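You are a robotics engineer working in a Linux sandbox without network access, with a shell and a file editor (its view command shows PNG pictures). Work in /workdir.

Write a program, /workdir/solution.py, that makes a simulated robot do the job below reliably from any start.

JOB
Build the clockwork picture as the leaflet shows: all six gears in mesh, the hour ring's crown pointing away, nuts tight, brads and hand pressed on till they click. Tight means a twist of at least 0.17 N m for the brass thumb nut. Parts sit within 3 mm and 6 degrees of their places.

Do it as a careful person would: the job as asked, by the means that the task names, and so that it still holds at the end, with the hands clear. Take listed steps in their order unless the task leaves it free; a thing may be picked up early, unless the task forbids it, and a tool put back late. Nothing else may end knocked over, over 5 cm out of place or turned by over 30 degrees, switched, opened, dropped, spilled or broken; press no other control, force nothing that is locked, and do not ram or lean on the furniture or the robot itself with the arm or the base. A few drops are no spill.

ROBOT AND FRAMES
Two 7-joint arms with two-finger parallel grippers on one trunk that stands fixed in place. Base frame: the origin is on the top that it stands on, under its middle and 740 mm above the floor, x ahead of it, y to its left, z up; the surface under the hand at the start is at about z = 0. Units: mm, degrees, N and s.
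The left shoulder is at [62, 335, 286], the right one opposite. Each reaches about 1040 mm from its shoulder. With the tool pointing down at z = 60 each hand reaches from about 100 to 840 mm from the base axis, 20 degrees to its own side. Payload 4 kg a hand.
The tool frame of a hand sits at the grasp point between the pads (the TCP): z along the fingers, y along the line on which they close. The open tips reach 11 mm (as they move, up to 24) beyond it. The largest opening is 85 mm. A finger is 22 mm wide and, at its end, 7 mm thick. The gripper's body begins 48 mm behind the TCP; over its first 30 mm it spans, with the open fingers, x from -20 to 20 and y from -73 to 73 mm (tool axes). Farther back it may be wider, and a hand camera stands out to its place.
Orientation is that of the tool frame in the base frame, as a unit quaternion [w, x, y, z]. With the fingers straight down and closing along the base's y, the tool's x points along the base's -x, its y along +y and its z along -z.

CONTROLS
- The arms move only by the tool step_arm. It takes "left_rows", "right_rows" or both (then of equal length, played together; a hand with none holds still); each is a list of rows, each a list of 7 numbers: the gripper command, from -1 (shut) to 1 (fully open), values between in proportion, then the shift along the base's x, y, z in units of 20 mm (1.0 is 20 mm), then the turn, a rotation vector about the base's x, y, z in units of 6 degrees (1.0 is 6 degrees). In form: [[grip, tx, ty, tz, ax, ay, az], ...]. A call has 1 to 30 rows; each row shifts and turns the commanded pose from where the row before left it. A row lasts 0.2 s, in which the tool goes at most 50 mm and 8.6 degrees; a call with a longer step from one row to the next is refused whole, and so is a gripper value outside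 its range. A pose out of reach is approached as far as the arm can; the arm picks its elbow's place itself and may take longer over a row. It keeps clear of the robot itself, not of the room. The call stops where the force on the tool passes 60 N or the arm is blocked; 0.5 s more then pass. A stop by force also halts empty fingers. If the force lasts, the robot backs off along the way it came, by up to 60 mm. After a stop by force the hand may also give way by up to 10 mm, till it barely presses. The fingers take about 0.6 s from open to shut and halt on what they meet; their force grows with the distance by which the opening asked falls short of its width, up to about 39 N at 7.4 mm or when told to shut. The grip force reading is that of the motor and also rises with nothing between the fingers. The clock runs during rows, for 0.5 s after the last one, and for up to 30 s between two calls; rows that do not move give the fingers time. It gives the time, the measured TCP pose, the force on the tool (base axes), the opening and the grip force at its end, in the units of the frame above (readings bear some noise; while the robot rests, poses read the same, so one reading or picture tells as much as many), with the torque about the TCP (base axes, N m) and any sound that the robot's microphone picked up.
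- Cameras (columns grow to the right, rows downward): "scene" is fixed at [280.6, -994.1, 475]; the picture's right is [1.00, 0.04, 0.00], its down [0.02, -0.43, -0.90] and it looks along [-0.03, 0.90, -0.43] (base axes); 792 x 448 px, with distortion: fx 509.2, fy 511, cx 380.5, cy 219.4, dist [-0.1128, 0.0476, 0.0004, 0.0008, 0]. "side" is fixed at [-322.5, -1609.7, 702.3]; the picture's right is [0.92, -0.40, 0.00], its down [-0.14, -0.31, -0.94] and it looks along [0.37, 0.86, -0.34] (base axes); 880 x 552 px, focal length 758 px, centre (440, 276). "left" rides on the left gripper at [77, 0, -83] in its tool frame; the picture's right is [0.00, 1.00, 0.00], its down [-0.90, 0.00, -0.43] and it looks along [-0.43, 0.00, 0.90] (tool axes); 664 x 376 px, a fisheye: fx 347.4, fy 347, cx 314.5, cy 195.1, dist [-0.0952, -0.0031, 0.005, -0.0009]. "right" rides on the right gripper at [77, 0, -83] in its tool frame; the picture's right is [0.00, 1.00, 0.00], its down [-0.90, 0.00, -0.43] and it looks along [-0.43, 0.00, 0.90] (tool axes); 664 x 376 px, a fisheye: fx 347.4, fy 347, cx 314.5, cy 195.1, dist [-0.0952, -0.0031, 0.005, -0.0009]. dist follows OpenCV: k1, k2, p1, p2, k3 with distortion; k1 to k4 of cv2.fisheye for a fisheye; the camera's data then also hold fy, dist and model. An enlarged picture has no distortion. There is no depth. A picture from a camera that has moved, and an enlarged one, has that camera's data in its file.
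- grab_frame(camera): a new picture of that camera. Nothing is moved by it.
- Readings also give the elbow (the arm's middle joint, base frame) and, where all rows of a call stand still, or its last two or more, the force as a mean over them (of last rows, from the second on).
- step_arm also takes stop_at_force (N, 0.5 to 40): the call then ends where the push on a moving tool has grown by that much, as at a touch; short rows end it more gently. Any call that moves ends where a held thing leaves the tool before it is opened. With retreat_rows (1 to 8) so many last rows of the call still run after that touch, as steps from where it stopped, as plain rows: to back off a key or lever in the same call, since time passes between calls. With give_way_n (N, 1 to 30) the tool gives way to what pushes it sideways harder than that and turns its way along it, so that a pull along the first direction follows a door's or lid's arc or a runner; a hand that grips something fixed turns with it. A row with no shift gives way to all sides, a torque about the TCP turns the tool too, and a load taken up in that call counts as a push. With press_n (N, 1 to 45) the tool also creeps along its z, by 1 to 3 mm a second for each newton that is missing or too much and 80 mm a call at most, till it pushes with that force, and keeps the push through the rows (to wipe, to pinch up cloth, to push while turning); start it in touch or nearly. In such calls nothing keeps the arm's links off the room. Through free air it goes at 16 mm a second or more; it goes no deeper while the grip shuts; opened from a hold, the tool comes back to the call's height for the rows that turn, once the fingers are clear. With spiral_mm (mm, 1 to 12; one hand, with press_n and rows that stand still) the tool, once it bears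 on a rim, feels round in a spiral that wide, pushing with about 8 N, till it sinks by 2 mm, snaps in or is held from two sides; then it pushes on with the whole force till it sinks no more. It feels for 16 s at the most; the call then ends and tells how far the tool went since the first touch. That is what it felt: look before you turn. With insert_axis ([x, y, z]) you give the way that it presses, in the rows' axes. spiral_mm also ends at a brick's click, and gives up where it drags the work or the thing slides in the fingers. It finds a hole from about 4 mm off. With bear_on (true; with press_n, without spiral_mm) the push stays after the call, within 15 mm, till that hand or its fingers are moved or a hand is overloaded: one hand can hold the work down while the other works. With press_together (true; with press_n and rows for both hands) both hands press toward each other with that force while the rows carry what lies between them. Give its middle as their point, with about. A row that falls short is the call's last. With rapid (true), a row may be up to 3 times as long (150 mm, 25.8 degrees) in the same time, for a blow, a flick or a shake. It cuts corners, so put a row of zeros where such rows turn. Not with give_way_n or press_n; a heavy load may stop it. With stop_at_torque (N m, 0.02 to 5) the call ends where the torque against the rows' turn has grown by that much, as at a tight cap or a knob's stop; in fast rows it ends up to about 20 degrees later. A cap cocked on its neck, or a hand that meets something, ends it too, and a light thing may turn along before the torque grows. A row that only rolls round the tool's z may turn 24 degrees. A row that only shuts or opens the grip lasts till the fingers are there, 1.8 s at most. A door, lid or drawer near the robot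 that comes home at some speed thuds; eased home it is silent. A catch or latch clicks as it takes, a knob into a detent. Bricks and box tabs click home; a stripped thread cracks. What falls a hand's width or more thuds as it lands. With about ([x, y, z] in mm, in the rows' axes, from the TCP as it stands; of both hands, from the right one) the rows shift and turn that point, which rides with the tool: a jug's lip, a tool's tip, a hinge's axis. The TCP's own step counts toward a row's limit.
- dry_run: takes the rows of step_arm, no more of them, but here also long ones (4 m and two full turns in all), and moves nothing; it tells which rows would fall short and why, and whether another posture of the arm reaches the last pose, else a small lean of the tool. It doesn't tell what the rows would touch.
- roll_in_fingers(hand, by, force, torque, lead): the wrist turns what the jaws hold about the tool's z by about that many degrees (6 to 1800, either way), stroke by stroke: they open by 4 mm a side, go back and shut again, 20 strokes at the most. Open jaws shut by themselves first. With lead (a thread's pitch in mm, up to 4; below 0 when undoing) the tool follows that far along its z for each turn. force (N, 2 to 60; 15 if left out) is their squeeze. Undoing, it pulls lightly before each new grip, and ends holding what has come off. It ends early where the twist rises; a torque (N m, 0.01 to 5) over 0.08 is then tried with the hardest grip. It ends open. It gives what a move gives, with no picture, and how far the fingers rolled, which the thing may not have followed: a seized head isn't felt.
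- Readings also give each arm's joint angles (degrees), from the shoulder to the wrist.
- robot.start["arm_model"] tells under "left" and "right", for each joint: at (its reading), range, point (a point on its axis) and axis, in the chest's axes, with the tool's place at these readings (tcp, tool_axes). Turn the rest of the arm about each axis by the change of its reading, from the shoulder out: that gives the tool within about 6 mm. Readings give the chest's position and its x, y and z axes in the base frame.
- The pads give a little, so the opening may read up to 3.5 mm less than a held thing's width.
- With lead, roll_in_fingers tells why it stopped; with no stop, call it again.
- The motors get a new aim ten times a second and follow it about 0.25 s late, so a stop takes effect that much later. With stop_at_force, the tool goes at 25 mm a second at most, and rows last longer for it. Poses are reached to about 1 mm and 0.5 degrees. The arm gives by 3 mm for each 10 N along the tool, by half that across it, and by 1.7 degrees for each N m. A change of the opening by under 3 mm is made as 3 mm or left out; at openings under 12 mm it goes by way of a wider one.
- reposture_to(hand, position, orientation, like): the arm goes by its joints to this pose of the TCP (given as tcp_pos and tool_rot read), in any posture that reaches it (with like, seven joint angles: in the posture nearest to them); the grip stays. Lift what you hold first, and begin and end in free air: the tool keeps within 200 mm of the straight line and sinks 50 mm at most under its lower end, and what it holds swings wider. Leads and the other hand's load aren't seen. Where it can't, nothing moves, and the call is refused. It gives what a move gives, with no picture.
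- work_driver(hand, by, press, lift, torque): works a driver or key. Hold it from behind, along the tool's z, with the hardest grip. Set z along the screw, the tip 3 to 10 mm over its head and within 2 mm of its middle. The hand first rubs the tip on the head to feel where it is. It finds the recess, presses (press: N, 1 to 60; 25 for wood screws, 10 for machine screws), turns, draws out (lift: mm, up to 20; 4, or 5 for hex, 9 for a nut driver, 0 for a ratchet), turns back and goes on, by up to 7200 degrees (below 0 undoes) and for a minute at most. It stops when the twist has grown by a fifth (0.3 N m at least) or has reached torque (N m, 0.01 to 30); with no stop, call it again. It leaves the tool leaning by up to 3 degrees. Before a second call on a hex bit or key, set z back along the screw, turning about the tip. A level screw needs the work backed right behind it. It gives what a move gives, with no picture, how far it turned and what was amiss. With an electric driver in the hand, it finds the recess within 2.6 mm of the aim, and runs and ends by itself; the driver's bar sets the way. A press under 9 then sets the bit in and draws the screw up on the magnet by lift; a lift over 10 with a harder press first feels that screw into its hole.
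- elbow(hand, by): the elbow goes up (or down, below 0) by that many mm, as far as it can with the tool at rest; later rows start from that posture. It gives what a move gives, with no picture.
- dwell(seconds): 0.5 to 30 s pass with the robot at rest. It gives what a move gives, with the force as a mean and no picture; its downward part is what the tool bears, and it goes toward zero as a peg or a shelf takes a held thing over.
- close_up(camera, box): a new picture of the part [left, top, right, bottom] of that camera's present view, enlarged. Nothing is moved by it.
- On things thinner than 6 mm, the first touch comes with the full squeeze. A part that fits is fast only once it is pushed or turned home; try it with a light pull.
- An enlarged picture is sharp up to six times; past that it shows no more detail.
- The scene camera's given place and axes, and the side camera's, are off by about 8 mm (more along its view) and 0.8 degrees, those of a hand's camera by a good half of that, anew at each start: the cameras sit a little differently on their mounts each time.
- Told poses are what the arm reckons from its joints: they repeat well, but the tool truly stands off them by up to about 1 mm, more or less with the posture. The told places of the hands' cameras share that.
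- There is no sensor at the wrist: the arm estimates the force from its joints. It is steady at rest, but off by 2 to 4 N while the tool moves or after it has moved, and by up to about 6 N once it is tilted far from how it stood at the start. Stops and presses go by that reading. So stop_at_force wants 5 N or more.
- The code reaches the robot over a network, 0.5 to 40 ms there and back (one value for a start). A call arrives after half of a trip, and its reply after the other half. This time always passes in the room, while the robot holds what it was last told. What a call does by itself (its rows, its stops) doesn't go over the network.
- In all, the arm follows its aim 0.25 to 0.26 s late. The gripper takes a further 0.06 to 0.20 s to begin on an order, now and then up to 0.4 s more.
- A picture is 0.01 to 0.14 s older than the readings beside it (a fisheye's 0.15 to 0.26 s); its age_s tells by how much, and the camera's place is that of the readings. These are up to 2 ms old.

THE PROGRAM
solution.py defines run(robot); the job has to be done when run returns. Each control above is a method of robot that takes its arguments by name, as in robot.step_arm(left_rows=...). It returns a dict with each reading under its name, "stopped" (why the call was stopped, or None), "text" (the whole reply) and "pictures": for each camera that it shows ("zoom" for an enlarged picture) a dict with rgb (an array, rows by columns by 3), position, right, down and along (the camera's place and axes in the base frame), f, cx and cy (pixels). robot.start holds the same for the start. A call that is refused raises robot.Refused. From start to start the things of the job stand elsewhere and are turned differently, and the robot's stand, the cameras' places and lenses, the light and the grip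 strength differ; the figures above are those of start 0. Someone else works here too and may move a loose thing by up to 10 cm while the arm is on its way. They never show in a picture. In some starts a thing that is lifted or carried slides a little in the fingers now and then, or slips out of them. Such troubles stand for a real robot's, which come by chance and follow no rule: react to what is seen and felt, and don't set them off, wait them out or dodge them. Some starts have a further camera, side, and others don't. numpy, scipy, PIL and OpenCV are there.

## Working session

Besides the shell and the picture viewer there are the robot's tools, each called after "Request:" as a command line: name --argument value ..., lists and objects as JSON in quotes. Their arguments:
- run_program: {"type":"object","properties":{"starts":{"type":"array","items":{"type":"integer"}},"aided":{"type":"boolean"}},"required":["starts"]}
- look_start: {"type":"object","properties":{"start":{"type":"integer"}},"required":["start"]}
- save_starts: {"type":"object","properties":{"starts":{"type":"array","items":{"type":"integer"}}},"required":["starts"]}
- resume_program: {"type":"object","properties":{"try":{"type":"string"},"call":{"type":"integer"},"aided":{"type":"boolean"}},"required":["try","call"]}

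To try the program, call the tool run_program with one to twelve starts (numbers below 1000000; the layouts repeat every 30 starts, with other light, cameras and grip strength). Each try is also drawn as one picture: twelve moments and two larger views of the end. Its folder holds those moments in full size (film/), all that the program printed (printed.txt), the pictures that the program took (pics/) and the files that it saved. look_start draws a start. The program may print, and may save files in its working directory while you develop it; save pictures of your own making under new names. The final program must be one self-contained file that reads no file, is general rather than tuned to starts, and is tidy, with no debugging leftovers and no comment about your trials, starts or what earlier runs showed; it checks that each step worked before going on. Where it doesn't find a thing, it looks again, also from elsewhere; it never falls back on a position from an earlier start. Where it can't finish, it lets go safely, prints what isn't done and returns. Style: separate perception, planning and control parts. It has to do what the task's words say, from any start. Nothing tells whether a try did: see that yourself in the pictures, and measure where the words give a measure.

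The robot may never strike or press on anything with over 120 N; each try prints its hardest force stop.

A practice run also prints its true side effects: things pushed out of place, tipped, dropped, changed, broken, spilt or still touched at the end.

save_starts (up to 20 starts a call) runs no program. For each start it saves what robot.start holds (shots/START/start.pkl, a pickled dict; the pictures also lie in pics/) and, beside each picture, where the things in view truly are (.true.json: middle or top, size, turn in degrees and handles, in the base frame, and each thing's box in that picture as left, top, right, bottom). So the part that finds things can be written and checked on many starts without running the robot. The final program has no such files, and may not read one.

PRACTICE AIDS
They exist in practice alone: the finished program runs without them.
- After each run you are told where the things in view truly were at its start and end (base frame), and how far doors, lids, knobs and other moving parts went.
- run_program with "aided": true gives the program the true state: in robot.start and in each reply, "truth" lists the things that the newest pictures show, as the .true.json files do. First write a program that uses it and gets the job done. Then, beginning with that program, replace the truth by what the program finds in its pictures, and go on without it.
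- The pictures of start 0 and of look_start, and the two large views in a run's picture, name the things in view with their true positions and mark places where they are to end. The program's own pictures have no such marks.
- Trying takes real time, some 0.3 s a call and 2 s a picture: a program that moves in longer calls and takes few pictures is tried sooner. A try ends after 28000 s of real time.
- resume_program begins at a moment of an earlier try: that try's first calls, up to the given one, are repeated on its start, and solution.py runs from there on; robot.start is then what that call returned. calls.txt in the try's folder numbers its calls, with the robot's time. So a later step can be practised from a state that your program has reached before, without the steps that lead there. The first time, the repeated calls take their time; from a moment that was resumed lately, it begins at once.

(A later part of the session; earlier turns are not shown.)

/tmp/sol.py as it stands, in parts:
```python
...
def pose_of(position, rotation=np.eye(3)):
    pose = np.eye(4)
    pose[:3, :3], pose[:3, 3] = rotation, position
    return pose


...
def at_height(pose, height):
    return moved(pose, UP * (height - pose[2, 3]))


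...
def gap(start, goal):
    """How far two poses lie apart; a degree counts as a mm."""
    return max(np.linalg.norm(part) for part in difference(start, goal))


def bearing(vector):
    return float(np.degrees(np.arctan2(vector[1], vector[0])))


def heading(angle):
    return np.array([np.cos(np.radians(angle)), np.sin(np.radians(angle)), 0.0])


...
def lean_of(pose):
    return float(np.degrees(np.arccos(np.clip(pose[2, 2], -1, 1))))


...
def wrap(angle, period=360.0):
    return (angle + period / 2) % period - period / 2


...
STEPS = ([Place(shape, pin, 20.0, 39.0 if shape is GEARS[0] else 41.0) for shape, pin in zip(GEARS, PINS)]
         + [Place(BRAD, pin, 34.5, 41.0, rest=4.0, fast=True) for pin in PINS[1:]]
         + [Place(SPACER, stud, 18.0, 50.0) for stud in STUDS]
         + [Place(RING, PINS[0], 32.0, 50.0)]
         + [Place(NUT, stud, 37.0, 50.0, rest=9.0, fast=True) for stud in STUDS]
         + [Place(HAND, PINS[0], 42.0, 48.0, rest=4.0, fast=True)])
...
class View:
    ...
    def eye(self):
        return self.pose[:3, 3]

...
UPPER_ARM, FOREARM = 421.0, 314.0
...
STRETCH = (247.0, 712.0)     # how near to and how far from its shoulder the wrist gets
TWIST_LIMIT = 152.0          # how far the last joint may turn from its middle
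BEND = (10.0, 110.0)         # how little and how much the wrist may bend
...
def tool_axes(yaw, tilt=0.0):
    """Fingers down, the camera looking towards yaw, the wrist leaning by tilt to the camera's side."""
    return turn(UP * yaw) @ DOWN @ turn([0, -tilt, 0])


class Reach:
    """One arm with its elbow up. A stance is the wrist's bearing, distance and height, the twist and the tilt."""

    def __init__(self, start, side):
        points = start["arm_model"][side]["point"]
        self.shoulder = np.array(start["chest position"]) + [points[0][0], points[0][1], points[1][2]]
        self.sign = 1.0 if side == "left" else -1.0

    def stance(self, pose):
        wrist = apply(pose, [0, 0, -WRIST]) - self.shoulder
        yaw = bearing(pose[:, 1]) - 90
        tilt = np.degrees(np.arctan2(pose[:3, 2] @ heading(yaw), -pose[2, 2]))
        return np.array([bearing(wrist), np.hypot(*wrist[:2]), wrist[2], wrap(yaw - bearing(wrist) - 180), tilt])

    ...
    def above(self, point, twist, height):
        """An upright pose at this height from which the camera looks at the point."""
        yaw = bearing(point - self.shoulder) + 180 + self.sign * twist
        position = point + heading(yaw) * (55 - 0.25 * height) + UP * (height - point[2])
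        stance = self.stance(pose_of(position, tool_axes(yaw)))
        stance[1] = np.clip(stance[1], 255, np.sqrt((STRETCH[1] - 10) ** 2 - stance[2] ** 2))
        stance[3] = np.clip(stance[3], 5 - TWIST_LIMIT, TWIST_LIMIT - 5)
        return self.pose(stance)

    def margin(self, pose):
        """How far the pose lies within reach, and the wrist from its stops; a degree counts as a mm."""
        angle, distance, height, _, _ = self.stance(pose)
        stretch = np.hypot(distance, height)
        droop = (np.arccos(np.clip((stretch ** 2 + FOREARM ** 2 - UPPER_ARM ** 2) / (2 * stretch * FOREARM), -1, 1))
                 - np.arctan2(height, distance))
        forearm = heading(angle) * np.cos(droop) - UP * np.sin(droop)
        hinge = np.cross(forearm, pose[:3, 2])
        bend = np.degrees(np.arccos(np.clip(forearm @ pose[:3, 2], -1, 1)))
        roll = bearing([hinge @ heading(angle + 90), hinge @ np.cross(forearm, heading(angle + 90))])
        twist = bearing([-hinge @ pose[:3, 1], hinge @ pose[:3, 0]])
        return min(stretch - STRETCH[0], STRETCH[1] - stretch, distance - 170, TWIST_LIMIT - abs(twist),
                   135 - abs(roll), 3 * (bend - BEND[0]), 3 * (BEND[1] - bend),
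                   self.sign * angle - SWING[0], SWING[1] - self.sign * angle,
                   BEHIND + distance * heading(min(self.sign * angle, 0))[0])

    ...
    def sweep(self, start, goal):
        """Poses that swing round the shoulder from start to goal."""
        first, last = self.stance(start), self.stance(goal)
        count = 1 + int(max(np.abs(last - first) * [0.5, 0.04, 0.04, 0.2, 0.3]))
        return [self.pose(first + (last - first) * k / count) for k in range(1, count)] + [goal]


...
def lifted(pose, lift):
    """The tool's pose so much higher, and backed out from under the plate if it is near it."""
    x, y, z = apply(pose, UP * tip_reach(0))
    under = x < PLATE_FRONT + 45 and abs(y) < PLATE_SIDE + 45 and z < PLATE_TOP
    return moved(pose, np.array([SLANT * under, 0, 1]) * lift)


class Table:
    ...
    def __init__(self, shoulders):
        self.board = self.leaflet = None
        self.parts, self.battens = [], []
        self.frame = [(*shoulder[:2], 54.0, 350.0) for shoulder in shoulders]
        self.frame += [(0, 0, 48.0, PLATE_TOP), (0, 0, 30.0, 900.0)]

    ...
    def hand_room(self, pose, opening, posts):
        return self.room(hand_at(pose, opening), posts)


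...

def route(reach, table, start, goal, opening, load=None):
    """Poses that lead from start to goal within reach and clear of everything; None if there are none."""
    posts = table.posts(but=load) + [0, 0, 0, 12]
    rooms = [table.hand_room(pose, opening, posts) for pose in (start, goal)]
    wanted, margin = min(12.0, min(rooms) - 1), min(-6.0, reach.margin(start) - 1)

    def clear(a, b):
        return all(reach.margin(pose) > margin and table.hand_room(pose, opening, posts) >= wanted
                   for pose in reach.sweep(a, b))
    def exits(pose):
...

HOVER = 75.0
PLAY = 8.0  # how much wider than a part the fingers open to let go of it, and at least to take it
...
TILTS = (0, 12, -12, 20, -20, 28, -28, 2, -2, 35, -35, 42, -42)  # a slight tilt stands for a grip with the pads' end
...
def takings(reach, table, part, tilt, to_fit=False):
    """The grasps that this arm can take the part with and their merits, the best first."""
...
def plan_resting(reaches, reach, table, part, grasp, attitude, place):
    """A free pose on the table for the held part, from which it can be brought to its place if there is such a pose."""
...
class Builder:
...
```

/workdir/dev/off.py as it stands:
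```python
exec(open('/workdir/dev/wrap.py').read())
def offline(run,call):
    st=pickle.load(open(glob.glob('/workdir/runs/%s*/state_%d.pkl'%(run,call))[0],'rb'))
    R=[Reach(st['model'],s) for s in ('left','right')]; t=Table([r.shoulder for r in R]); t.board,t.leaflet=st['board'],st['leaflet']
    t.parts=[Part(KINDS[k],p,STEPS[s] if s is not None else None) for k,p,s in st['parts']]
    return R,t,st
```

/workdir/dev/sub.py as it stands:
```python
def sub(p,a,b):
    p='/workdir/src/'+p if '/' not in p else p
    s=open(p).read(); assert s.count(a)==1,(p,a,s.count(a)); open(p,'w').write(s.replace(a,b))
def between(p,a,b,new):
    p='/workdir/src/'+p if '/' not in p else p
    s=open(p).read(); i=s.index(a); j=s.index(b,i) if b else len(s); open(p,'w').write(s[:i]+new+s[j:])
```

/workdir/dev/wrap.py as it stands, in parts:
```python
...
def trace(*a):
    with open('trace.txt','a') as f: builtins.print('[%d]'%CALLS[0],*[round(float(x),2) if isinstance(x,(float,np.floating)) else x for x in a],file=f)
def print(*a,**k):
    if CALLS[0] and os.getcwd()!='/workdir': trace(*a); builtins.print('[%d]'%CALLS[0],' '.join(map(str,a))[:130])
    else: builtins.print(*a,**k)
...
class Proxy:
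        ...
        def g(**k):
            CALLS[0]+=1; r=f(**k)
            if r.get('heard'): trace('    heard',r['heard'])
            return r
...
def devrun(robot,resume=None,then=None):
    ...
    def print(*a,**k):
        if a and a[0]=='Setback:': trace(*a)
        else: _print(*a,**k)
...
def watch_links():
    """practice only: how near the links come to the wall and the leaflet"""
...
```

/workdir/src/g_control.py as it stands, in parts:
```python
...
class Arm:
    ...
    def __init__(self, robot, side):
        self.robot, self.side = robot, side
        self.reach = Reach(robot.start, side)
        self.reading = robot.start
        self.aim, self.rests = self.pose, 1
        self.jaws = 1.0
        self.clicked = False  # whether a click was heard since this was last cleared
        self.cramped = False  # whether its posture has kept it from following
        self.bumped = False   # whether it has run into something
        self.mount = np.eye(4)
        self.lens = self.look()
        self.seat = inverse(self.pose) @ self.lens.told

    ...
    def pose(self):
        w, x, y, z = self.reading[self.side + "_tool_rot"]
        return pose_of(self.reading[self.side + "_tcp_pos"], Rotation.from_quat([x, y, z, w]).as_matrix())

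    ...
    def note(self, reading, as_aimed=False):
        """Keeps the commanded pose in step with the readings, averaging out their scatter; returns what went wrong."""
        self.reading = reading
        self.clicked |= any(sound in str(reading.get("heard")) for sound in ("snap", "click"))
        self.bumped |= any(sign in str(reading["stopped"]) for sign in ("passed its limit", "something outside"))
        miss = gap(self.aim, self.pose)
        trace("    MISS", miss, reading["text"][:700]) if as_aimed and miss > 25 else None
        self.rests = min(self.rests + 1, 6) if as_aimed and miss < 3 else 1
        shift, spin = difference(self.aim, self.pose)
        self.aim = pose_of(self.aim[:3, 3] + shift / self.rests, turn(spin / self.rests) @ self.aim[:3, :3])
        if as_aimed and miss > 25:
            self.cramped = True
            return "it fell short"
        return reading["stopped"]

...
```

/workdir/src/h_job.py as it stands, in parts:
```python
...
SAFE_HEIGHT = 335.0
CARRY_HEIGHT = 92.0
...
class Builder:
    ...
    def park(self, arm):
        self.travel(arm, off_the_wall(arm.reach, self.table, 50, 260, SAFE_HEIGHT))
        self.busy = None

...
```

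```bash
cd /workdir && grep " left " runs/058_start51/links.txt | awk 'NR%6==0' | cut -c1-200 | head -40; echo; grep " right " runs/058_start51/links.txt | sort -t: -k2 -n | head -6 | cut -c1-200
```

```text
16 left [-55. 329. 360. 120.   0.] [48.2, 3.0, -6.8, 98.2, 0.4, 78.7, -120.1] [ 78.2 318.  706.1] {'wall': 368, 'swivel': -7}
79 left [-62. 329. 275.  20.  -0.] [40.3, 8.0, -24.3, 109.7, 3.9, 62.8, -24.1] [106.9 298.  702.9] {'wall': 384, 'swivel': -24, 'leaflet': 405}
108 left [-30. 300. 275. 110.   0.] [31.4, 2.9, 1.9, 114.8, -0.2, 62.2, -109.4] [ 81.1 323.  706. ] {'wall': 407, 'swivel': -2, 'leaflet': 396}
136 left [-59. 350.  56. -61.   0.] [46.7, 35.6, -16.3, 124.0, 24.4, 23.3, 37.3] [231.  156.1 629. ] {'wall': 358, 'swivel': -16, 'leaflet': 266}
145 left [-12. 363.  75.  -3.  -0.] [15.3, 32.1, 4.5, 121.7, -5.7, 26.2, 9.3] [277.9 276.1 642.1] {'wall': 392, 'swivel': -4, 'leaflet': 257}
171 left [   7.  693.   56. -140.    0.] [-7.4, 69.2, -2.2, 38.4, 2.4, 72.3, 139.1] [449.  386.1 435.2] {'wall': 265, 'swivel': -2, 'leaflet': 96}
180 left [-23. 302.  75.  -3.  -1.] [36.2, 28.6, 17.8, 133.1, -25.0, 20.5, 29.3] [227. 215. 654.] {'wall': 417, 'swivel': -18, 'leaflet': 292}
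238 left [ -77.  419.   80. -108.    0.] [76.8, 35.7, -0.2, 110.8, 0.1, 33.4, 108.3] [120.9  93.1 627.9] {'wall': 341, 'swivel': 0, 'leaflet': 290}
247 left [-21. 349.  86.   7.   0.] [51.9, 34.7, 42.7, 124.9, -41.4, 35.7, 35.7] [216.  142.9 629.2] {'wall': 378, 'swivel': -43, 'leaflet': 261}
253 left [-21. 348. 107.   7.   0.] [53.8, 31.7, 44.9, 123.9, -36.7, 38.3, 31.4] [198.9 151.9 640.9] {'wall': 378, 'swivel': -45, 'leaflet': 272}
262 left [-90. 485.  52. -97.  -0.] [89.8, 44.3, -0.1, 98.4, 0.2, 37.4, 97.2] [ 66.1  36.  587.1] {'wall': 359, 'swivel': 0, 'leaflet': 306}
271 left [-23. 304.  87.  -7.  -0.] [50.4, 29.4, 37.0, 132.7, -38.6, 28.4, 48.2] [198.9 172.9 650.9] {'wall': 416, 'swivel': -37, 'leaflet': 297}
277 left [-23. 306. 108.  -7.  -0.] [53.2, 26.4, 40.2, 131.4, -33.1, 32.0, 43.0] [180.2 181.1 661.1] {'wall': 414, 'swivel': -40, 'leaflet': 306}
309 left [  16.  617.   51. -109.   -0.] [136.1, -74.8, 111.6, 67.6, 67.1, 76.9, 75.0] [360.9 600.9 401.9] {'wall': 397, 'swivel': -112, 'leaflet': 192}
318 left [-33. 322.  86.  -7.   0.] [168.5, -42.2, 121.1, 129.9, 58.7, 42.3, -50.7] [336.  371.1 600.9] {'wall': 382, 'swivel': -121, 'leaflet': 277}
324 left [-33. 321. 117.  -6.   0.] [164.4, -39.3, 114.6, 128.6, 52.6, 46.5, -46.9] [316.  386.9 614.9] {'wall': 383, 'swivel': -115, 'leaflet': 294}
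370 left [ 23. 297.  52. -78.  -0.] [105.9, -79.7, 88.8, 136.0, 82.2, 83.2, -6.5] [184.  723.9 367.1] {'wall': 585, 'swivel': -89, 'leaflet': 394}
379 left [-16. 410.  71. -15.  -0.] [150.0, -70.6, 98.2, 114.5, 75.4, 74.9, -49.6] [408.1 515.9 432.1] {'wall': 337, 'swivel': -98, 'leaflet': 210}
388 left [ 21. 288.  47. -53.  12.] [107.8, -74.1, 95.0, 137.8, 76.5, 85.4, -31.3] [195.  710.  407.1] {'wall': 581, 'swivel': -95, 'leaflet': 388}
394 left [ 13. 351. 110.   4.  12.] [115.9, -61.1, 95.2, 123.7, 55.9, 74.7, -68.2] [229.9 652.9 494.9] {'wall': 510, 'swivel': -95, 'leaflet': 357}
402 left [ -7. 322. 116. -27.   0.] [134.3, -63.3, 89.1, 128.7, 68.0, 74.5, -45.3] [329.1 589.  481.1] {'wall': 442, 'swivel': -89, 'leaflet': 321}
412 left [ 10. 442. 128.  36.  -0.] [125.9, -58.1, 103.8, 105.5, 61.2, 70.3, -88.2] [278.  608.9 513. ] {'wall': 440, 'swivel': -104, 'leaflet': 299}
422 left [ -7. 317.  97. -38.   0.] [134.4, -65.9, 90.9, 130.4, 71.8, 74.0, -37.3] [336.  594.  462.9] {'wall': 448, 'swivel': -91, 'leaflet': 315}
431 left [ 35. 433.  53.  27.   0.] [102.0, -65.1, 109.6, 110.4, 71.0, 64.4, -86.0] [151.9 698.1 467.9] {'wall': 622, 'swivel': -110, 'leaflet': 399}
440 left [-16. 413.  95.   2.   0.] [149.8, -65.2, 99.2, 113.0, 69.5, 73.1, -63.3] [393.9 508.9 468.1] {'wall': 334, 'swivel': -99, 'leaflet': 220}
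446 left [ -16.  410.   89. -161.   -0.] [149.2, -70.5, 94.7, 113.7, 73.6, 78.1, 96.3] [405.  522.1 431.9] {'wall': 337, 'swivel': -95, 'leaflet': 219}
452 left [ -16.  410.   89. -121.    0.] [150.1, -63.3, 102.3, 113.7, 69.1, 69.1, 60.7] [389.9 504.1 479.8] {'wall': 337, 'swivel': -102, 'leaflet': 219}
460 left [ 50. 260. 358.   0.  -0.] [28.7, -20.3, 57.3, 109.2, 17.3, 82.4, -25.7] [-59.1 405.  682.1] {'wall': 698, 'swivel': -57, 'leaflet': 504}
480 left [ -7. 317. 116.   2.  -0.] [11.1, 22.5, 5.5, 128.0, -4.7, 29.3, 3.3] [220.1 304.  674. ] {'wall': 447, 'swivel': -6, 'leaflet': 325}
488 left [  -7.  323.   93. -179.   -0.] [-29.4, 37.9, -50.9, 126.9, 49.6, 38.5, 128.3] [277.8 462.  621.1] {'wall': 443, 'swivel': -51, 'leaflet': 308}
494 left [  -7.  322.  116. -169.   -0.] [-32.1, 35.1, -54.7, 125.6, 44.8, 41.9, 122.6] [257.  463.  633.1] {'wall': 443, 'swivel': -55, 'leaflet': 321}

56 right [ 20. 429. 359.  -0.  -0.] [17.5, 16.5, -3.2, 81.9, 0.9, 81.6, -0.8] [ 174.9 -298.9  689. ] {'wall': 47, 'swivel': -3, 'leaflet': 327}
11 right [  5. 260. 359.  -0.   0.] [26.6, -7.6, 18.6, 108.0, 2.6, 79.3, -3.5] [  15.1 -358.9  703. ] {'wall': 59, 'swivel': -19}
234 right [  5. 262. 359.  -0.   0.] [-61.3, -10.4, -53.7, 106.1, -8.4, 80.4, 14.4] [  14.1 -262.2  698.9] {'wall': 61, 'swivel': -54, 'leaflet': 345}
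51 right [ 10. 291. 254.   0.   0.] [10.6, 3.4, 1.2, 118.7, -0.4, 58.1, 0.7] [  86.  -330.9  706. ] {'wall': 61, 'swivel': -1, 'leaflet': 239}
366 right [  5. 261. 360.   0.   0.] [-49.3, -8.5, -45.2, 106.2, -6.2, 80.0, 10.5] [  11.1 -284.   700.9] {'wall': 62, 'swivel': -45, 'leaflet': 346}
62 right [  15.  330.  359. -140.    0.] [26.3, 2.7, 12.7, 98.7, -0.8, 78.7, -138.6] [  82. -326.  706.] {'wall': 62, 'swivel': -13, 'leaflet': 344}
```

Request:
run_program --starts '[22,52]' --aided true

```text
start 22: the program ran to its end; ended at 1273 s after 477 calls; force stops 0; side effects: none; picture: runs/059_start22/film.png
truly, at the start (base frame, mm): largest brass gear middle [472.0, 148.0, 14.0], turned -15.0 degrees; large pewter gear middle [250.0, -419.0, 7.0], turned 132.0 degrees; smallest copper gear middle [400.0, 274.0, 7.0], turned -151.0 degrees; medium brass gear middle [215.0, -226.0, 7.0], turned 176.0 degrees; small pewter gear middle [94.0, -72.0, 7.0], turned -98.0 degrees; broad copper gear middle [270.0, -307.0, 7.0], turned 14.0 degrees; copper spacer middle [210.0, 128.0, 7.0], turned -124.0 degrees; copper spacer middle [247.0, 119.0, 7.0], turned 6.0 degrees; hour ring middle [223.0, 253.0, 12.0], turned 6.0 degrees; enamel brad middle [158.0, -192.0, 6.0], turned -159.0 degrees; enamel brad middle [-6.0, -282.0, 6.0], turned -3.0 degrees; enamel brad middle [44.0, -131.0, 6.0], turned 162.0 degrees; enamel brad middle [146.0, -12.0, 6.0], turned -51.0 degrees; enamel brad middle [395.0, 34.0, 6.0], turned -175.0 degrees; brass thumb nut middle [343.0, 128.0, 7.0], turned -76.0 degrees; brass thumb nut middle [93.0, 196.0, 7.0], turned -8.0 degrees
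truly, at the end (base frame, mm): largest brass gear middle [265.0, 23.0, 34.0], turned 52.0 degrees; large pewter gear middle [277.0, -34.0, 27.0], turned 127.0 degrees; smallest copper gear middle [241.0, -59.0, 27.0], turned -114.0 degrees; medium brass gear middle [232.0, -94.0, 27.0], turned -138.0 degrees; small pewter gear middle [270.0, -107.0, 27.0], turned -132.0 degrees; broad copper gear middle [296.0, -141.0, 27.0], turned 87.0 degrees; copper spacer middle [318.0, 23.0, 25.0], turned 101.0 degrees; copper spacer middle [211.0, 23.0, 25.0], turned -53.0 degrees; hour ring middle [271.0, 23.0, 34.0], turned -90.0 degrees; enamel brad middle [232.0, -94.0, 40.0], turned -60.0 degrees; enamel brad middle [296.0, -140.0, 40.0], turned 45.0 degrees; enamel brad middle [241.0, -59.0, 40.0], turned 180.0 degrees; enamel brad middle [270.0, -107.0, 40.0], turned 30.0 degrees; enamel brad middle [276.0, -34.0, 40.0], turned -75.0 degrees; brass thumb nut middle [317.0, 23.0, 44.0], turned -103.0 degrees; brass thumb nut middle [211.0, 23.0, 44.0], turned 74.0 degrees
[320] Setback: the left arm has no clear way
[320] Setback: the left arm has no clear way
[320] Setback: the left arm has no clear way
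[320] Setback: the left arm has no clear way
[320] Setback: the left arm has no clear way
[320] Setback: the left arm has no clear way
[477] DONE 17
{('left', 'wall'): (181, 115), ('right', 'wall'): (178, 64), ('left', 'swivel'): (-63, 419), ('right', 'swivel'): (-80, 31), ('right', 'leaflet'): (147, 141), ('left', 'leaflet'): (85, 118)}

start 52: the program ran to its end; ended at 567 s after 330 calls; force stops 0; side effects: gc brad2 is still touched; picture: runs/059_start52/film.png
truly, at the start (base frame, mm): largest brass gear middle [472.0, 148.0, 14.0], turned -15.0 degrees; large pewter gear middle [250.0, -419.0, 7.0], turned 132.0 degrees; smallest copper gear middle [400.0, 274.0, 7.0], turned -151.0 degrees; medium brass gear middle [215.0, -226.0, 7.0], turned 176.0 degrees; small pewter gear middle [94.0, -72.0, 7.0], turned -98.0 degrees; broad copper gear middle [270.0, -307.0, 7.0], turned 14.0 degrees; copper spacer middle [210.0, 128.0, 7.0], turned -124.0 degrees; copper spacer middle [247.0, 119.0, 7.0], turned 6.0 degrees; hour ring middle [223.0, 253.0, 12.0], turned 6.0 degrees; enamel brad middle [158.0, -192.0, 6.0], turned -159.0 degrees; enamel brad middle [-6.0, -282.0, 6.0], turned -3.0 degrees; enamel brad middle [44.0, -131.0, 6.0], turned 162.0 degrees; enamel brad middle [146.0, -12.0, 6.0], turned -51.0 degrees; enamel brad middle [395.0, 34.0, 6.0], turned -175.0 degrees; brass thumb nut middle [343.0, 128.0, 7.0], turned -76.0 degrees; brass thumb nut middle [93.0, 196.0, 7.0], turned -8.0 degrees
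truly, at the end (base frame, mm): largest brass gear middle [265.0, 22.0, 34.0], turned 42.0 degrees; large pewter gear middle [278.0, -35.0, 27.0], turned 19.0 degrees; smallest copper gear middle [242.0, -59.0, 27.0], turned 117.0 degrees; medium brass gear middle [232.0, -95.0, 27.0], turned -148.0 degrees; small pewter gear middle [270.0, -108.0, 27.0], turned -124.0 degrees; broad copper gear middle [297.0, -141.0, 27.0], turned 149.0 degrees; copper spacer middle [210.0, 128.0, 7.0], turned -124.0 degrees; copper spacer middle [247.0, 119.0, 7.0], turned 6.0 degrees; hour ring middle [223.0, 253.0, 12.0], turned 6.0 degrees; enamel brad middle [233.0, -95.0, 40.0], turned 105.0 degrees; enamel brad middle [-6.0, -281.0, 71.0], turned -3.0 degrees; enamel brad middle [242.0, -60.0, 40.0], turned -120.0 degrees; enamel brad middle [271.0, -107.0, 40.0], turned -150.0 degrees; enamel brad middle [277.0, -35.0, 40.0], turned -75.0 degrees; brass thumb nut middle [343.0, 128.0, 7.0], turned -76.0 degrees; brass thumb nut middle [93.0, 196.0, 7.0], turned -8.0 degrees
[330] Setback: the left arm has no clear way
[330] Setback: the left arm has no clear way
[330] Setback: the left arm has no clear way
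[330] Setback: the left arm has no clear way
[330] Setback: the left arm has no clear way
[330] Setback: the left arm has no clear way
[330] Setback: the left arm has no clear way
[330] Setback: the left arm has no clear way
[330] Setback: the left arm has no clear way
[330] Setback: the left arm has no clear way
[330] GAVE UP could not fit the enamel brad
{('left', 'wall'): (181, 108), ('right', 'wall'): (149, 8), ('left', 'swivel'): (-67, 83), ('right', 'swivel'): (-73, 33), ('right', 'leaflet'): (154, 151), ('left', 'leaflet'): (85, 127)}
```

```bash
cd /workdir && grep -n "" runs/059_start52/trace.txt | sed -n '/step 10/,$p' | cut -c1-200 | head -24; cat > /tmp/t.py <<'E'
exec(open('/workdir/dev/off.py').read())
R,t,st=offline('059_start52',330)
aim=st['arms'][0][2]; r=R[0]; held=t.parts[st['held']]
print(r.stance(aim),aim[:3,3],r.margin(aim),st['arms'][0][3]['left_joint angles'],st['arms'][0][3]['left_elbow'])
posts=t.posts(but=held)+[0,0,0,12]
print('room',t.hand_room(aim,16,posts))
spot=plan_resting(R,r,t,held,st['grasp'],np.eye(3),STEPS[10]); pose=spot@st['grasp']; goal=lifted(pose,CARRY_HEIGHT-pose[2,3])
print(r.stance(goal),t.hand_room(goal,16,posts))
for p in r.sweep(aim,goal)[:12]: print(r.stance(p),round(r.margin(p),1),round(t.hand_room(p,16,posts),1))
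for h,d,sw in ((340,999,0),(220,999,0),(0,420,0),(340,420,0),(0,420,15)):
    s=r.stance(at_height(aim,max(h,aim[2,3]))); via=r.pose([s[0]+sw,min(s[1],d),*s[2:]])
    print(h,d,sw,[(round(r.margin(p)),round(t.hand_room(p,16,posts))) for p in r.sweep(aim,via)])
import re
for f in sorted(glob.glob('runs/05[89]*/links.txt')):
    w={}
    for l in open(f):
        c,side=l.split()[:2]; g=re.findall(r'\[([^\]]*)\]',l); s=np.array(g[0].split(),float); j=eval(g[1]); e=np.array(g[2].split(),float)
        if int(c)<10 or j[1]<0: continue
        sg=1 if side=='left' else -1; off=sg*(e-[62,335*sg,286])@heading(s[0]+90)
        w.setdefault(side,[]).append(off)
    print(f,{k:np.percentile(v,[0,5,50,95,100]).round() for k,v in w.items()})
E
python /tmp/t.py
```

```text
187:[323] == step 10 enamel brad t 551.0
188:[326]   lies enamel brad left [  -6.11 -282.15    0.05   -0.01   -0.01   -2.77] 0.91 0.91 [-107.16  423.68  -28.83 -146.48   42.  ]
189:[328]     feel [ 0.34 -0.36 -0.65] [-0.2, 1.0, 4.1] None
190:[329]   opening 15.9 [ 0.54  0.14 -0.35]
191:[329]   resting [  84.92 -199.91    4.1 ] 0.0 [-67.22 619.07 -30.57  56.5   42.38]
192:[330] Setback: the left arm has no clear way
193:[330] == setback t 567.5
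194:[330]   resting [ 115.16 -109.99    4.1 ] 0.0 [-74.   645.7  -30.57  18.28  42.38]
195:[330] Setback: the left arm has no clear way
196:[330] == setback t 567.5
197:[330]   resting [ 204.84 -230.23    4.1 ] 0.0 [-56.3  654.05 -30.57  60.57  42.38]
198:[330] Setback: the left arm has no clear way
199:[330] == setback t 567.5
200:[330]   resting [ 174.6  -320.15    4.1 ] 0.0 [-60.95 661.34 -30.57  80.23  42.38]
201:[330] Setback: the left arm has no clear way
202:[330] == setback t 567.5
203:[330]   resting [ 324.84 -230.55    4.1 ] 0.0 [-45.27 511.7  -30.57 109.55  42.38]
204:[330] Setback: the left arm has no clear way
205:[330] == setback t 567.5
206:[330]   resting [145.72  99.93   4.1 ] 0.0 [-28.41 332.25 -30.57  47.68  42.38]
207:[330] Setback: the left arm has no clear way
208:[330] == setback t 567.5
209:[330]   resting [ 354.6  -320.63    4.1 ] 0.0 [ -80.01  563.72  -30.57 -125.71   42.38]
210:[330] Setback: the left arm has no clear way
[-107.48  423.23   36.64 -146.1    41.98] [  -8.62 -272.79   91.98] 2.85799297940018 [75.3, 54.6, -50.6, 109.7, 111.9, 57.2, 60.0] [154.3, 3.0, 532.8]
room 6.779719745672921
[-67.22 619.07  35.18  56.5   42.38] 18.454947342545168
[-106.5   428.     36.61 -141.16   41.99] 8.4 -8.7
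[-105.52  432.78   36.57 -136.21   42.  ] 9.5 -17.0
[-104.54  437.56   36.54 -131.27   42.01] 10.5 -17.7
[-103.55  442.33   36.5  -126.33   42.02] 11.4 -5.3
[-102.57  447.11   36.46 -121.39   42.03] 12.4 -4.1
[-101.59  451.89   36.43 -116.45   42.04] 13.4 -2.4
[-100.61  456.66   36.39 -111.51   42.05] 14.4 6.4
[ -99.63  461.44   36.36 -106.57   42.06] 15.4 20.0
[ -98.64  466.22   36.32 -101.62   42.07] 16.4 36.3
[-97.66 470.99  36.29 -96.68  42.08] 17.3 53.9
[-96.68 475.77  36.25 -91.74  42.09] 18.3 61.0
[-95.7  480.55  36.21 -86.8   42.1 ] 19.3 67.8
340 999 0 [(3, 7), (3, 7), (3, 7), (3, 7), (3, 7), (3, 7), (3, 7), (3, 7), (3, 7), (3, 7)]
220 999 0 [(3, 7), (3, 7), (3, 7), (3, 7), (3, 7), (3, 7)]
0 420 0 [(4, 8)]
340 420 0 [(3, 7), (3, 7), (3, 7), (3, 7), (3, 7), (3, 7), (4, 8), (4, 8), (4, 8), (4, 8)]
0 420 15 [(9, -8), (11, -17), (13, -24), (15, -26), (17, -19), (19, -6), (21, -5), (22, -1)]
runs/058_start51/links.txt {'left': array([-126., -124.,  -11.,  150.,  206.]), 'right': array([-23.,  -3., 140., 186., 208.])}
runs/058_start59/links.txt {'left': array([-91., -90.,  -2., 103., 117.]), 'right': array([-126.,  -52.,   59.,  146.,  186.])}
runs/058_start81/links.txt {'left': array([-112., -110.,   -3.,  173.,  207.]), 'right': array([ -9.,   1., 110., 208., 225.])}
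runs/058_start89/links.txt {'left': array([-86., -85.,   0., 115., 117.]), 'right': array([-181., -116.,  -10.,   91.,  120.])}
runs/059_start22/links.txt {'left': array([-21.,  -1.,  34., 126., 210.]), 'right': array([-107.,  -51.,   17.,  124.,  245.])}
runs/059_start52/links.txt {'left': array([ -0.,  13., 122., 204., 207.]), 'right': array([-46., -45.,  16.,  77., 222.])}
```

```bash
cd /workdir && cat > /tmp/e.py <<'E'
exec(open('/workdir/dev/sub.py').read())
sub('e_reach.py','''class Reach:''','''def least_distance(height):
    """Nearer to the shoulder than this, a wrist so high tips the upper arm backwards, and the elbow may fall aside."""
    return max(np.sqrt(max(FOREARM ** 2 - (UPPER_ARM - height) ** 2, 0)) + 12, 170.0)


class Reach:''')
sub('e_reach.py','''        stance[1] = np.clip(stance[1], 255, np.sqrt((STRETCH[1] - 10) ** 2 - stance[2] ** 2))''','''        farthest = np.sqrt((STRETCH[1] - 10) ** 2 - stance[2] ** 2)
        stance[1] = np.clip(stance[1], max(least_distance(stance[2]) + 5, 255), farthest)''')
sub('e_reach.py','''        return min(stretch - STRETCH[0], STRETCH[1] - stretch, distance - 170, TWIST_LIMIT - abs(twist),
                   135 - abs(roll), 3 * (bend - BEND[0]), 3 * (BEND[1] - bend),''','''        return min(stretch - STRETCH[0], STRETCH[1] - stretch, distance - least_distance(height),
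                   TWIST_LIMIT - abs(twist), 135 - abs(roll), 3 * (bend - BEND[0]), 3 * (BEND[1] - bend),''')
sub('f_plan.py','54.0, 350.0','54.0, 750.0')
between('f_plan.py','def route(','HOVER = 75.0','''def exits(reach, pose):
    """Poses above, beside and nearer to the shoulder than this one, by way of which a detour may lead."""
    level = pose_of(pose[:3, 3], tool_axes(bearing(pose[:, 1]) - 90))
    for base, height, distance, swing in itertools.product([pose] + [level] * (lean_of(pose) < 170), (0, 220, 340),
                                                           (999, 420, 280), (0, -15, 15)):
        angle, own, *rest = reach.stance(at_height(base, max(height, pose[2, 3])))
        yield reach.pose([angle + swing, max(min(own, distance), least_distance(rest[0]) + 8), *rest])


def detour(reach, start, goal, clear):
    """The corners of the shortest clear way by an exit at each end; None if there is none."""
    ends = [[(np.linalg.norm(via[:3, 3] - end[:3, 3]), via) for via in exits(reach, end) if clear(end, via)]
            for end in (start, goal)]
    pairs = sorted(itertools.product(*ends), key=lambda two: two[0][0] + two[1][0])
    return next(([start, out, into, goal] for (_, out), (_, into) in pairs if clear(out, into)), None)


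def wriggle(reach, start, goal, clear):
    """The corners of a way through a tight spot: chains of short clear moves grow from both ends till two meet."""
    dice, own, other = np.random.default_rng(0), [[start]], [[goal]]
    for _ in range(3000):
        own, other = other, own
        near, far = (chains[dice.integers(len(chains))] for chains in (own, other))
        via = reach.pose(reach.stance(near[-1]) + dice.normal(0, [7, 35, 35, 20, 8]))
        if near[0][2, 3] <= via[2, 3] < 360 and lean_of(via) > 135 and clear(near[-1], via):
            own.append(near + [via])
            if clear(via, far[-1]):
                corners = own[-1] + far[::-1]
                return corners if corners[0] is start else corners[::-1]
    return None


def route(reach, table, start, goal, opening, load=None):
    """Poses that lead from start to goal within reach and clear of everything; None if there are none."""
    posts = table.posts(but=load) + [0, 0, 0, 12]
    rooms = [table.hand_room(pose, opening, posts) for pose in (start, goal)]
    wanted, margin = min(12.0, min(rooms) - 1), min(-6.0, reach.margin(start) - 1)

    def clear(a, b):
        return all(reach.margin(pose) > margin and table.hand_room(pose, opening, posts) >= wanted
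                   for pose in reach.sweep(a, b))

    if rooms[1] < 0 or reach.margin(goal) < -6:
        return None
    if clear(start, goal):
        return reach.sweep(start, goal)
    corners = detour(reach, start, goal, clear) or wriggle(reach, start, goal, clear)
    return corners and [pose for a, b in zip(corners, corners[1:]) for pose in reach.sweep(a, b)]


''')
sub('h_job.py','50, 260, SAFE_HEIGHT','50, 340, SAFE_HEIGHT')
sub('g_control.py','''        miss = gap(self.aim, self.pose)
''','''        self.cramped |= reading[self.side + "_joint angles"][1] < -3
        miss = gap(self.aim, self.pose)
''')
sub('g_control.py','# whether its posture has kept it from following','# whether it could not follow, or its upper arm has tipped backwards')
E
python /tmp/e.py; python dev/build.py /tmp/sol.py; cat > /tmp/t.py <<'E'
exec(open('/workdir/dev/off.py').read())
R,t,st=offline('059_start52',330)
aim=st['arms'][0][2]; r=R[0]; held=t.parts[st['held']]
ow=wriggle
def wriggle(*a):
    t0=time.time(); c=ow(*a); print('  wriggle %.1f'%(time.time()-t0), c and [r.stance(x).round().tolist() for x in c[1:-1]]); return c
for k in range(7):
    spot=plan_resting(R,r,t,held,st['grasp'],np.eye(3),STEPS[10]); pose=spot@st['grasp']; goal=lifted(pose,CARRY_HEIGHT-pose[2,3]); held.refused.append(pose)
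    t0=time.time(); p=route(r,t,aim,goal,16,held); print(r.stance(goal),p and len(p),round(time.time()-t0,1))
held.refused.clear()
print(sorted([(round(m,1),tl,rr.sign,rr.stance(held.pose@g).round().tolist()) for rr in R for tl in TILTS for m,g in takings(rr,t,held,tl)])[::-1])
E
python /tmp/t.py
```

```text
2024 lines; long: [] []
  wriggle 2.0 [[-108.0, 427.0, 70.0, -163.0, 32.0], [-52.0, 534.0, 247.0, 54.0, 20.0], [-47.0, 543.0, 240.0, 43.0, 20.0], [-44.0, 582.0, 225.0, 60.0, 7.0], [-56.0, 613.0, 183.0, 75.0, 25.0], [-65.0, 585.0, 137.0, 54.0, 22.0], [-60.0, 637.0, 94.0, 22.0, 32.0], [-63.0, 622.0, 70.0, 46.0, 37.0], [-66.0, 614.0, 58.0, 59.0, 38.0]]
[-67.22 619.07  35.18  56.5   42.38] 83 2.4
  wriggle 1.8 [[-108.0, 427.0, 70.0, -163.0, 32.0], [-64.0, 602.0, 253.0, 44.0, 3.0], [-61.0, 630.0, 251.0, 35.0, 5.0], [-71.0, 608.0, 203.0, 17.0, 3.0], [-72.0, 652.0, 214.0, 8.0, 28.0], [-69.0, 608.0, 196.0, 2.0, 38.0], [-62.0, 551.0, 151.0, 9.0, 40.0], [-70.0, 584.0, 82.0, 27.0, 33.0], [-70.0, 621.0, 117.0, 39.0, 27.0], [-78.0, 653.0, 89.0, 22.0, 32.0], [-73.0, 641.0, 58.0, 20.0, 38.0]]
[-74.   645.7   35.18  18.28  42.38] 85 2.2
  wriggle 2.2 [[-108.0, 427.0, 70.0, -163.0, 32.0], [-66.0, 515.0, 98.0, -28.0, 25.0], [-68.0, 540.0, 108.0, -13.0, 29.0], [-67.0, 556.0, 138.0, -12.0, 30.0], [-68.0, 593.0, 173.0, 0.0, 24.0], [-65.0, 594.0, 146.0, 13.0, 25.0], [-61.0, 610.0, 125.0, 26.0, 30.0], [-60.0, 662.0, 89.0, 65.0, 32.0], [-55.0, 649.0, 58.0, 63.0, 38.0]]
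[-56.3  654.05  35.18  60.57  42.38] 59 2.8
  wriggle 1.7 [[-108.0, 427.0, 70.0, -163.0, 32.0], [-48.0, 492.0, 206.0, 4.0, 3.0], [-51.0, 517.0, 216.0, 20.0, 8.0], [-63.0, 547.0, 174.0, 35.0, 26.0], [-70.0, 591.0, 129.0, 25.0, 28.0], [-65.0, 589.0, 114.0, 30.0, 31.0], [-61.0, 605.0, 94.0, 44.0, 36.0], [-60.0, 657.0, 58.0, 82.0, 38.0]]
[-60.95 661.34  35.18  80.23  42.38] 68 2.2
  wriggle 2.9 [[-108.0, 427.0, 70.0, -163.0, 32.0], [-50.0, 567.0, 234.0, 123.0, 29.0], [-51.0, 598.0, 183.0, 101.0, 28.0], [-49.0, 604.0, 234.0, 74.0, 22.0], [-47.0, 576.0, 259.0, 61.0, 28.0], [-52.0, 546.0, 181.0, 62.0, 18.0], [-60.0, 579.0, 113.0, 80.0, 11.0], [-53.0, 579.0, 111.0, 95.0, 21.0], [-49.0, 531.0, 99.0, 104.0, 37.0], [-45.0, 527.0, 102.0, 100.0, 31.0], [-49.0, 519.0, 89.0, 114.0, 32.0], [-44.0, 507.0, 58.0, 112.0, 38.0]]
[-45.27 511.7   35.18 109.55  42.38] 104 3.6
  wriggle 3.1 [[-108.0, 427.0, 70.0, -163.0, 32.0], [-68.0, 422.0, 150.0, 44.0, -7.0], [-65.0, 466.0, 221.0, 62.0, -5.0], [-73.0, 462.0, 202.0, 90.0, -1.0], [-65.0, 474.0, 185.0, 58.0, 5.0], [-62.0, 448.0, 148.0, 42.0, -11.0], [-55.0, 449.0, 147.0, 57.0, -0.0], [-51.0, 465.0, 126.0, 70.0, 5.0], [-47.0, 417.0, 114.0, 80.0, 20.0], [-37.0, 399.0, 79.0, 83.0, 29.0], [-32.0, 340.0, 89.0, 52.0, 32.0], [-28.0, 328.0, 58.0, 50.0, 38.0]]
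[-28.41 332.25  35.18  47.68  42.38] 97 3.9
  wriggle 1.0 [[-108.0, 427.0, 70.0, -163.0, 32.0], [-60.0, 601.0, 95.0, 124.0, 24.0], [-64.0, 574.0, 98.0, 135.0, 26.0], [-62.0, 545.0, 123.0, 123.0, 32.0], [-66.0, 548.0, 123.0, 143.0, 32.0], [-57.0, 525.0, 124.0, 163.0, 44.0], [-66.0, 563.0, 145.0, 144.0, 39.0], [-64.0, 563.0, 118.0, 157.0, 40.0], [-60.0, 580.0, 97.0, 170.0, 45.0], [-73.0, 582.0, 94.0, -160.0, 32.0], [-75.0, 567.0, 70.0, -137.0, 37.0], [-79.0, 559.0, 58.0, -124.0, 38.0]]
[ -80.01  563.72   35.18 -125.71   42.38] 165 1.4
[(np.float64(9.2), 28, 1.0, [-103.0, 482.0, 16.0, -150.0, 28.0]), (np.float64(8.6), 35, 1.0, [-106.0, 452.0, -4.0, -147.0, 35.0]), (np.float64(-0.0), 35, 1.0, [-102.0, 438.0, -4.0, -161.0, 35.0]), (np.float64(-0.0), 35, -1.0, [111.0, 248.0, -4.0, -14.0, 35.0])]
```

```bash
cd /workdir && cat > /tmp/e.py <<'E'
exec(open('/workdir/dev/sub.py').read())
sub('f_plan.py','''                return corners if corners[0] is start else corners[::-1]
    return None
''','''                return shortened(corners if corners[0] is start else corners[::-1], clear)
    return None


def shortened(corners, clear):
    """The way without the corners that can be cut."""
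    if len(corners) < 3:
        return corners
    onward = next((k for k in range(len(corners) - 1, 1, -1) if clear(corners[0], corners[k])), 1)
    return corners[:1] + shortened(corners[onward:], clear)
''')
E
python /tmp/e.py; python dev/build.py /tmp/sol.py; python /tmp/t.py | cut -c1-200; cat > solution.py <<'E'
exec(open('/workdir/dev/wrap.py').read())
def run(robot):
    global wriggle
    worst=watch_links(); ow=wriggle; os_=Builder.straighten
    def wriggle(*a):
        t0=time.time(); c=ow(*a); trace('  WRIGGLE',time.time()-t0,c and len(c)); return c
    def st(self,arm): trace('  STRAIGHTEN',arm.side); return os_(self,arm)
    Builder.straighten=st
    devrun(robot)
    builtins.print(*['%s%s %d'%(k[0][0],k[1][0],v[0]) for k,v in sorted(worst.items())])
E
```

```text
2032 lines; long: [] []
  wriggle 2.2 [[-108.0, 427.0, 70.0, -163.0, 32.0], [-65.0, 585.0, 137.0, 54.0, 22.0]]
[-67.22 619.07  35.18  56.5   42.38] 55 2.6
  wriggle 1.8 [[-108.0, 427.0, 70.0, -163.0, 32.0], [-71.0, 608.0, 203.0, 17.0, 3.0]]
[-74.   645.7   35.18  18.28  42.38] 53 2.2
  wriggle 2.2 [[-108.0, 427.0, 70.0, -163.0, 32.0], [-66.0, 515.0, 98.0, -28.0, 25.0]]
[-56.3  654.05  35.18  60.57  42.38] 49 2.8
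  wriggle 1.8 [[-108.0, 427.0, 70.0, -163.0, 32.0], [-63.0, 547.0, 174.0, 35.0, 26.0]]
[-60.95 661.34  35.18  80.23  42.38] 54 2.3
  wriggle 3.0 [[-108.0, 427.0, 70.0, -163.0, 32.0]]
[-45.27 511.7   35.18 109.55  42.38] 59 3.7
  wriggle 3.3 [[-108.0, 427.0, 70.0, -163.0, 32.0], [-51.0, 465.0, 126.0, 70.0, 5.0], [-28.0, 328.0, 58.0, 50.0, 38.0]]
[-28.41 332.25  35.18  47.68  42.38] 65 4.1
  wriggle 1.2 [[-108.0, 427.0, 70.0, -163.0, 32.0], [-60.0, 601.0, 95.0, 124.0, 24.0]]
[ -80.01  563.72   35.18 -125.71   42.38] 112 1.6
[(np.float64(9.2), 28, 1.0, [-103.0, 482.0, 16.0, -150.0, 28.0]), (np.float64(8.6), 35, 1.0, [-106.0, 452.0, -4.0, -147.0, 35.0]), (np.float64(-0.0), 35, 1.0, [-102.0, 438.0, -4.0, -161.0, 35.0]), (np
```

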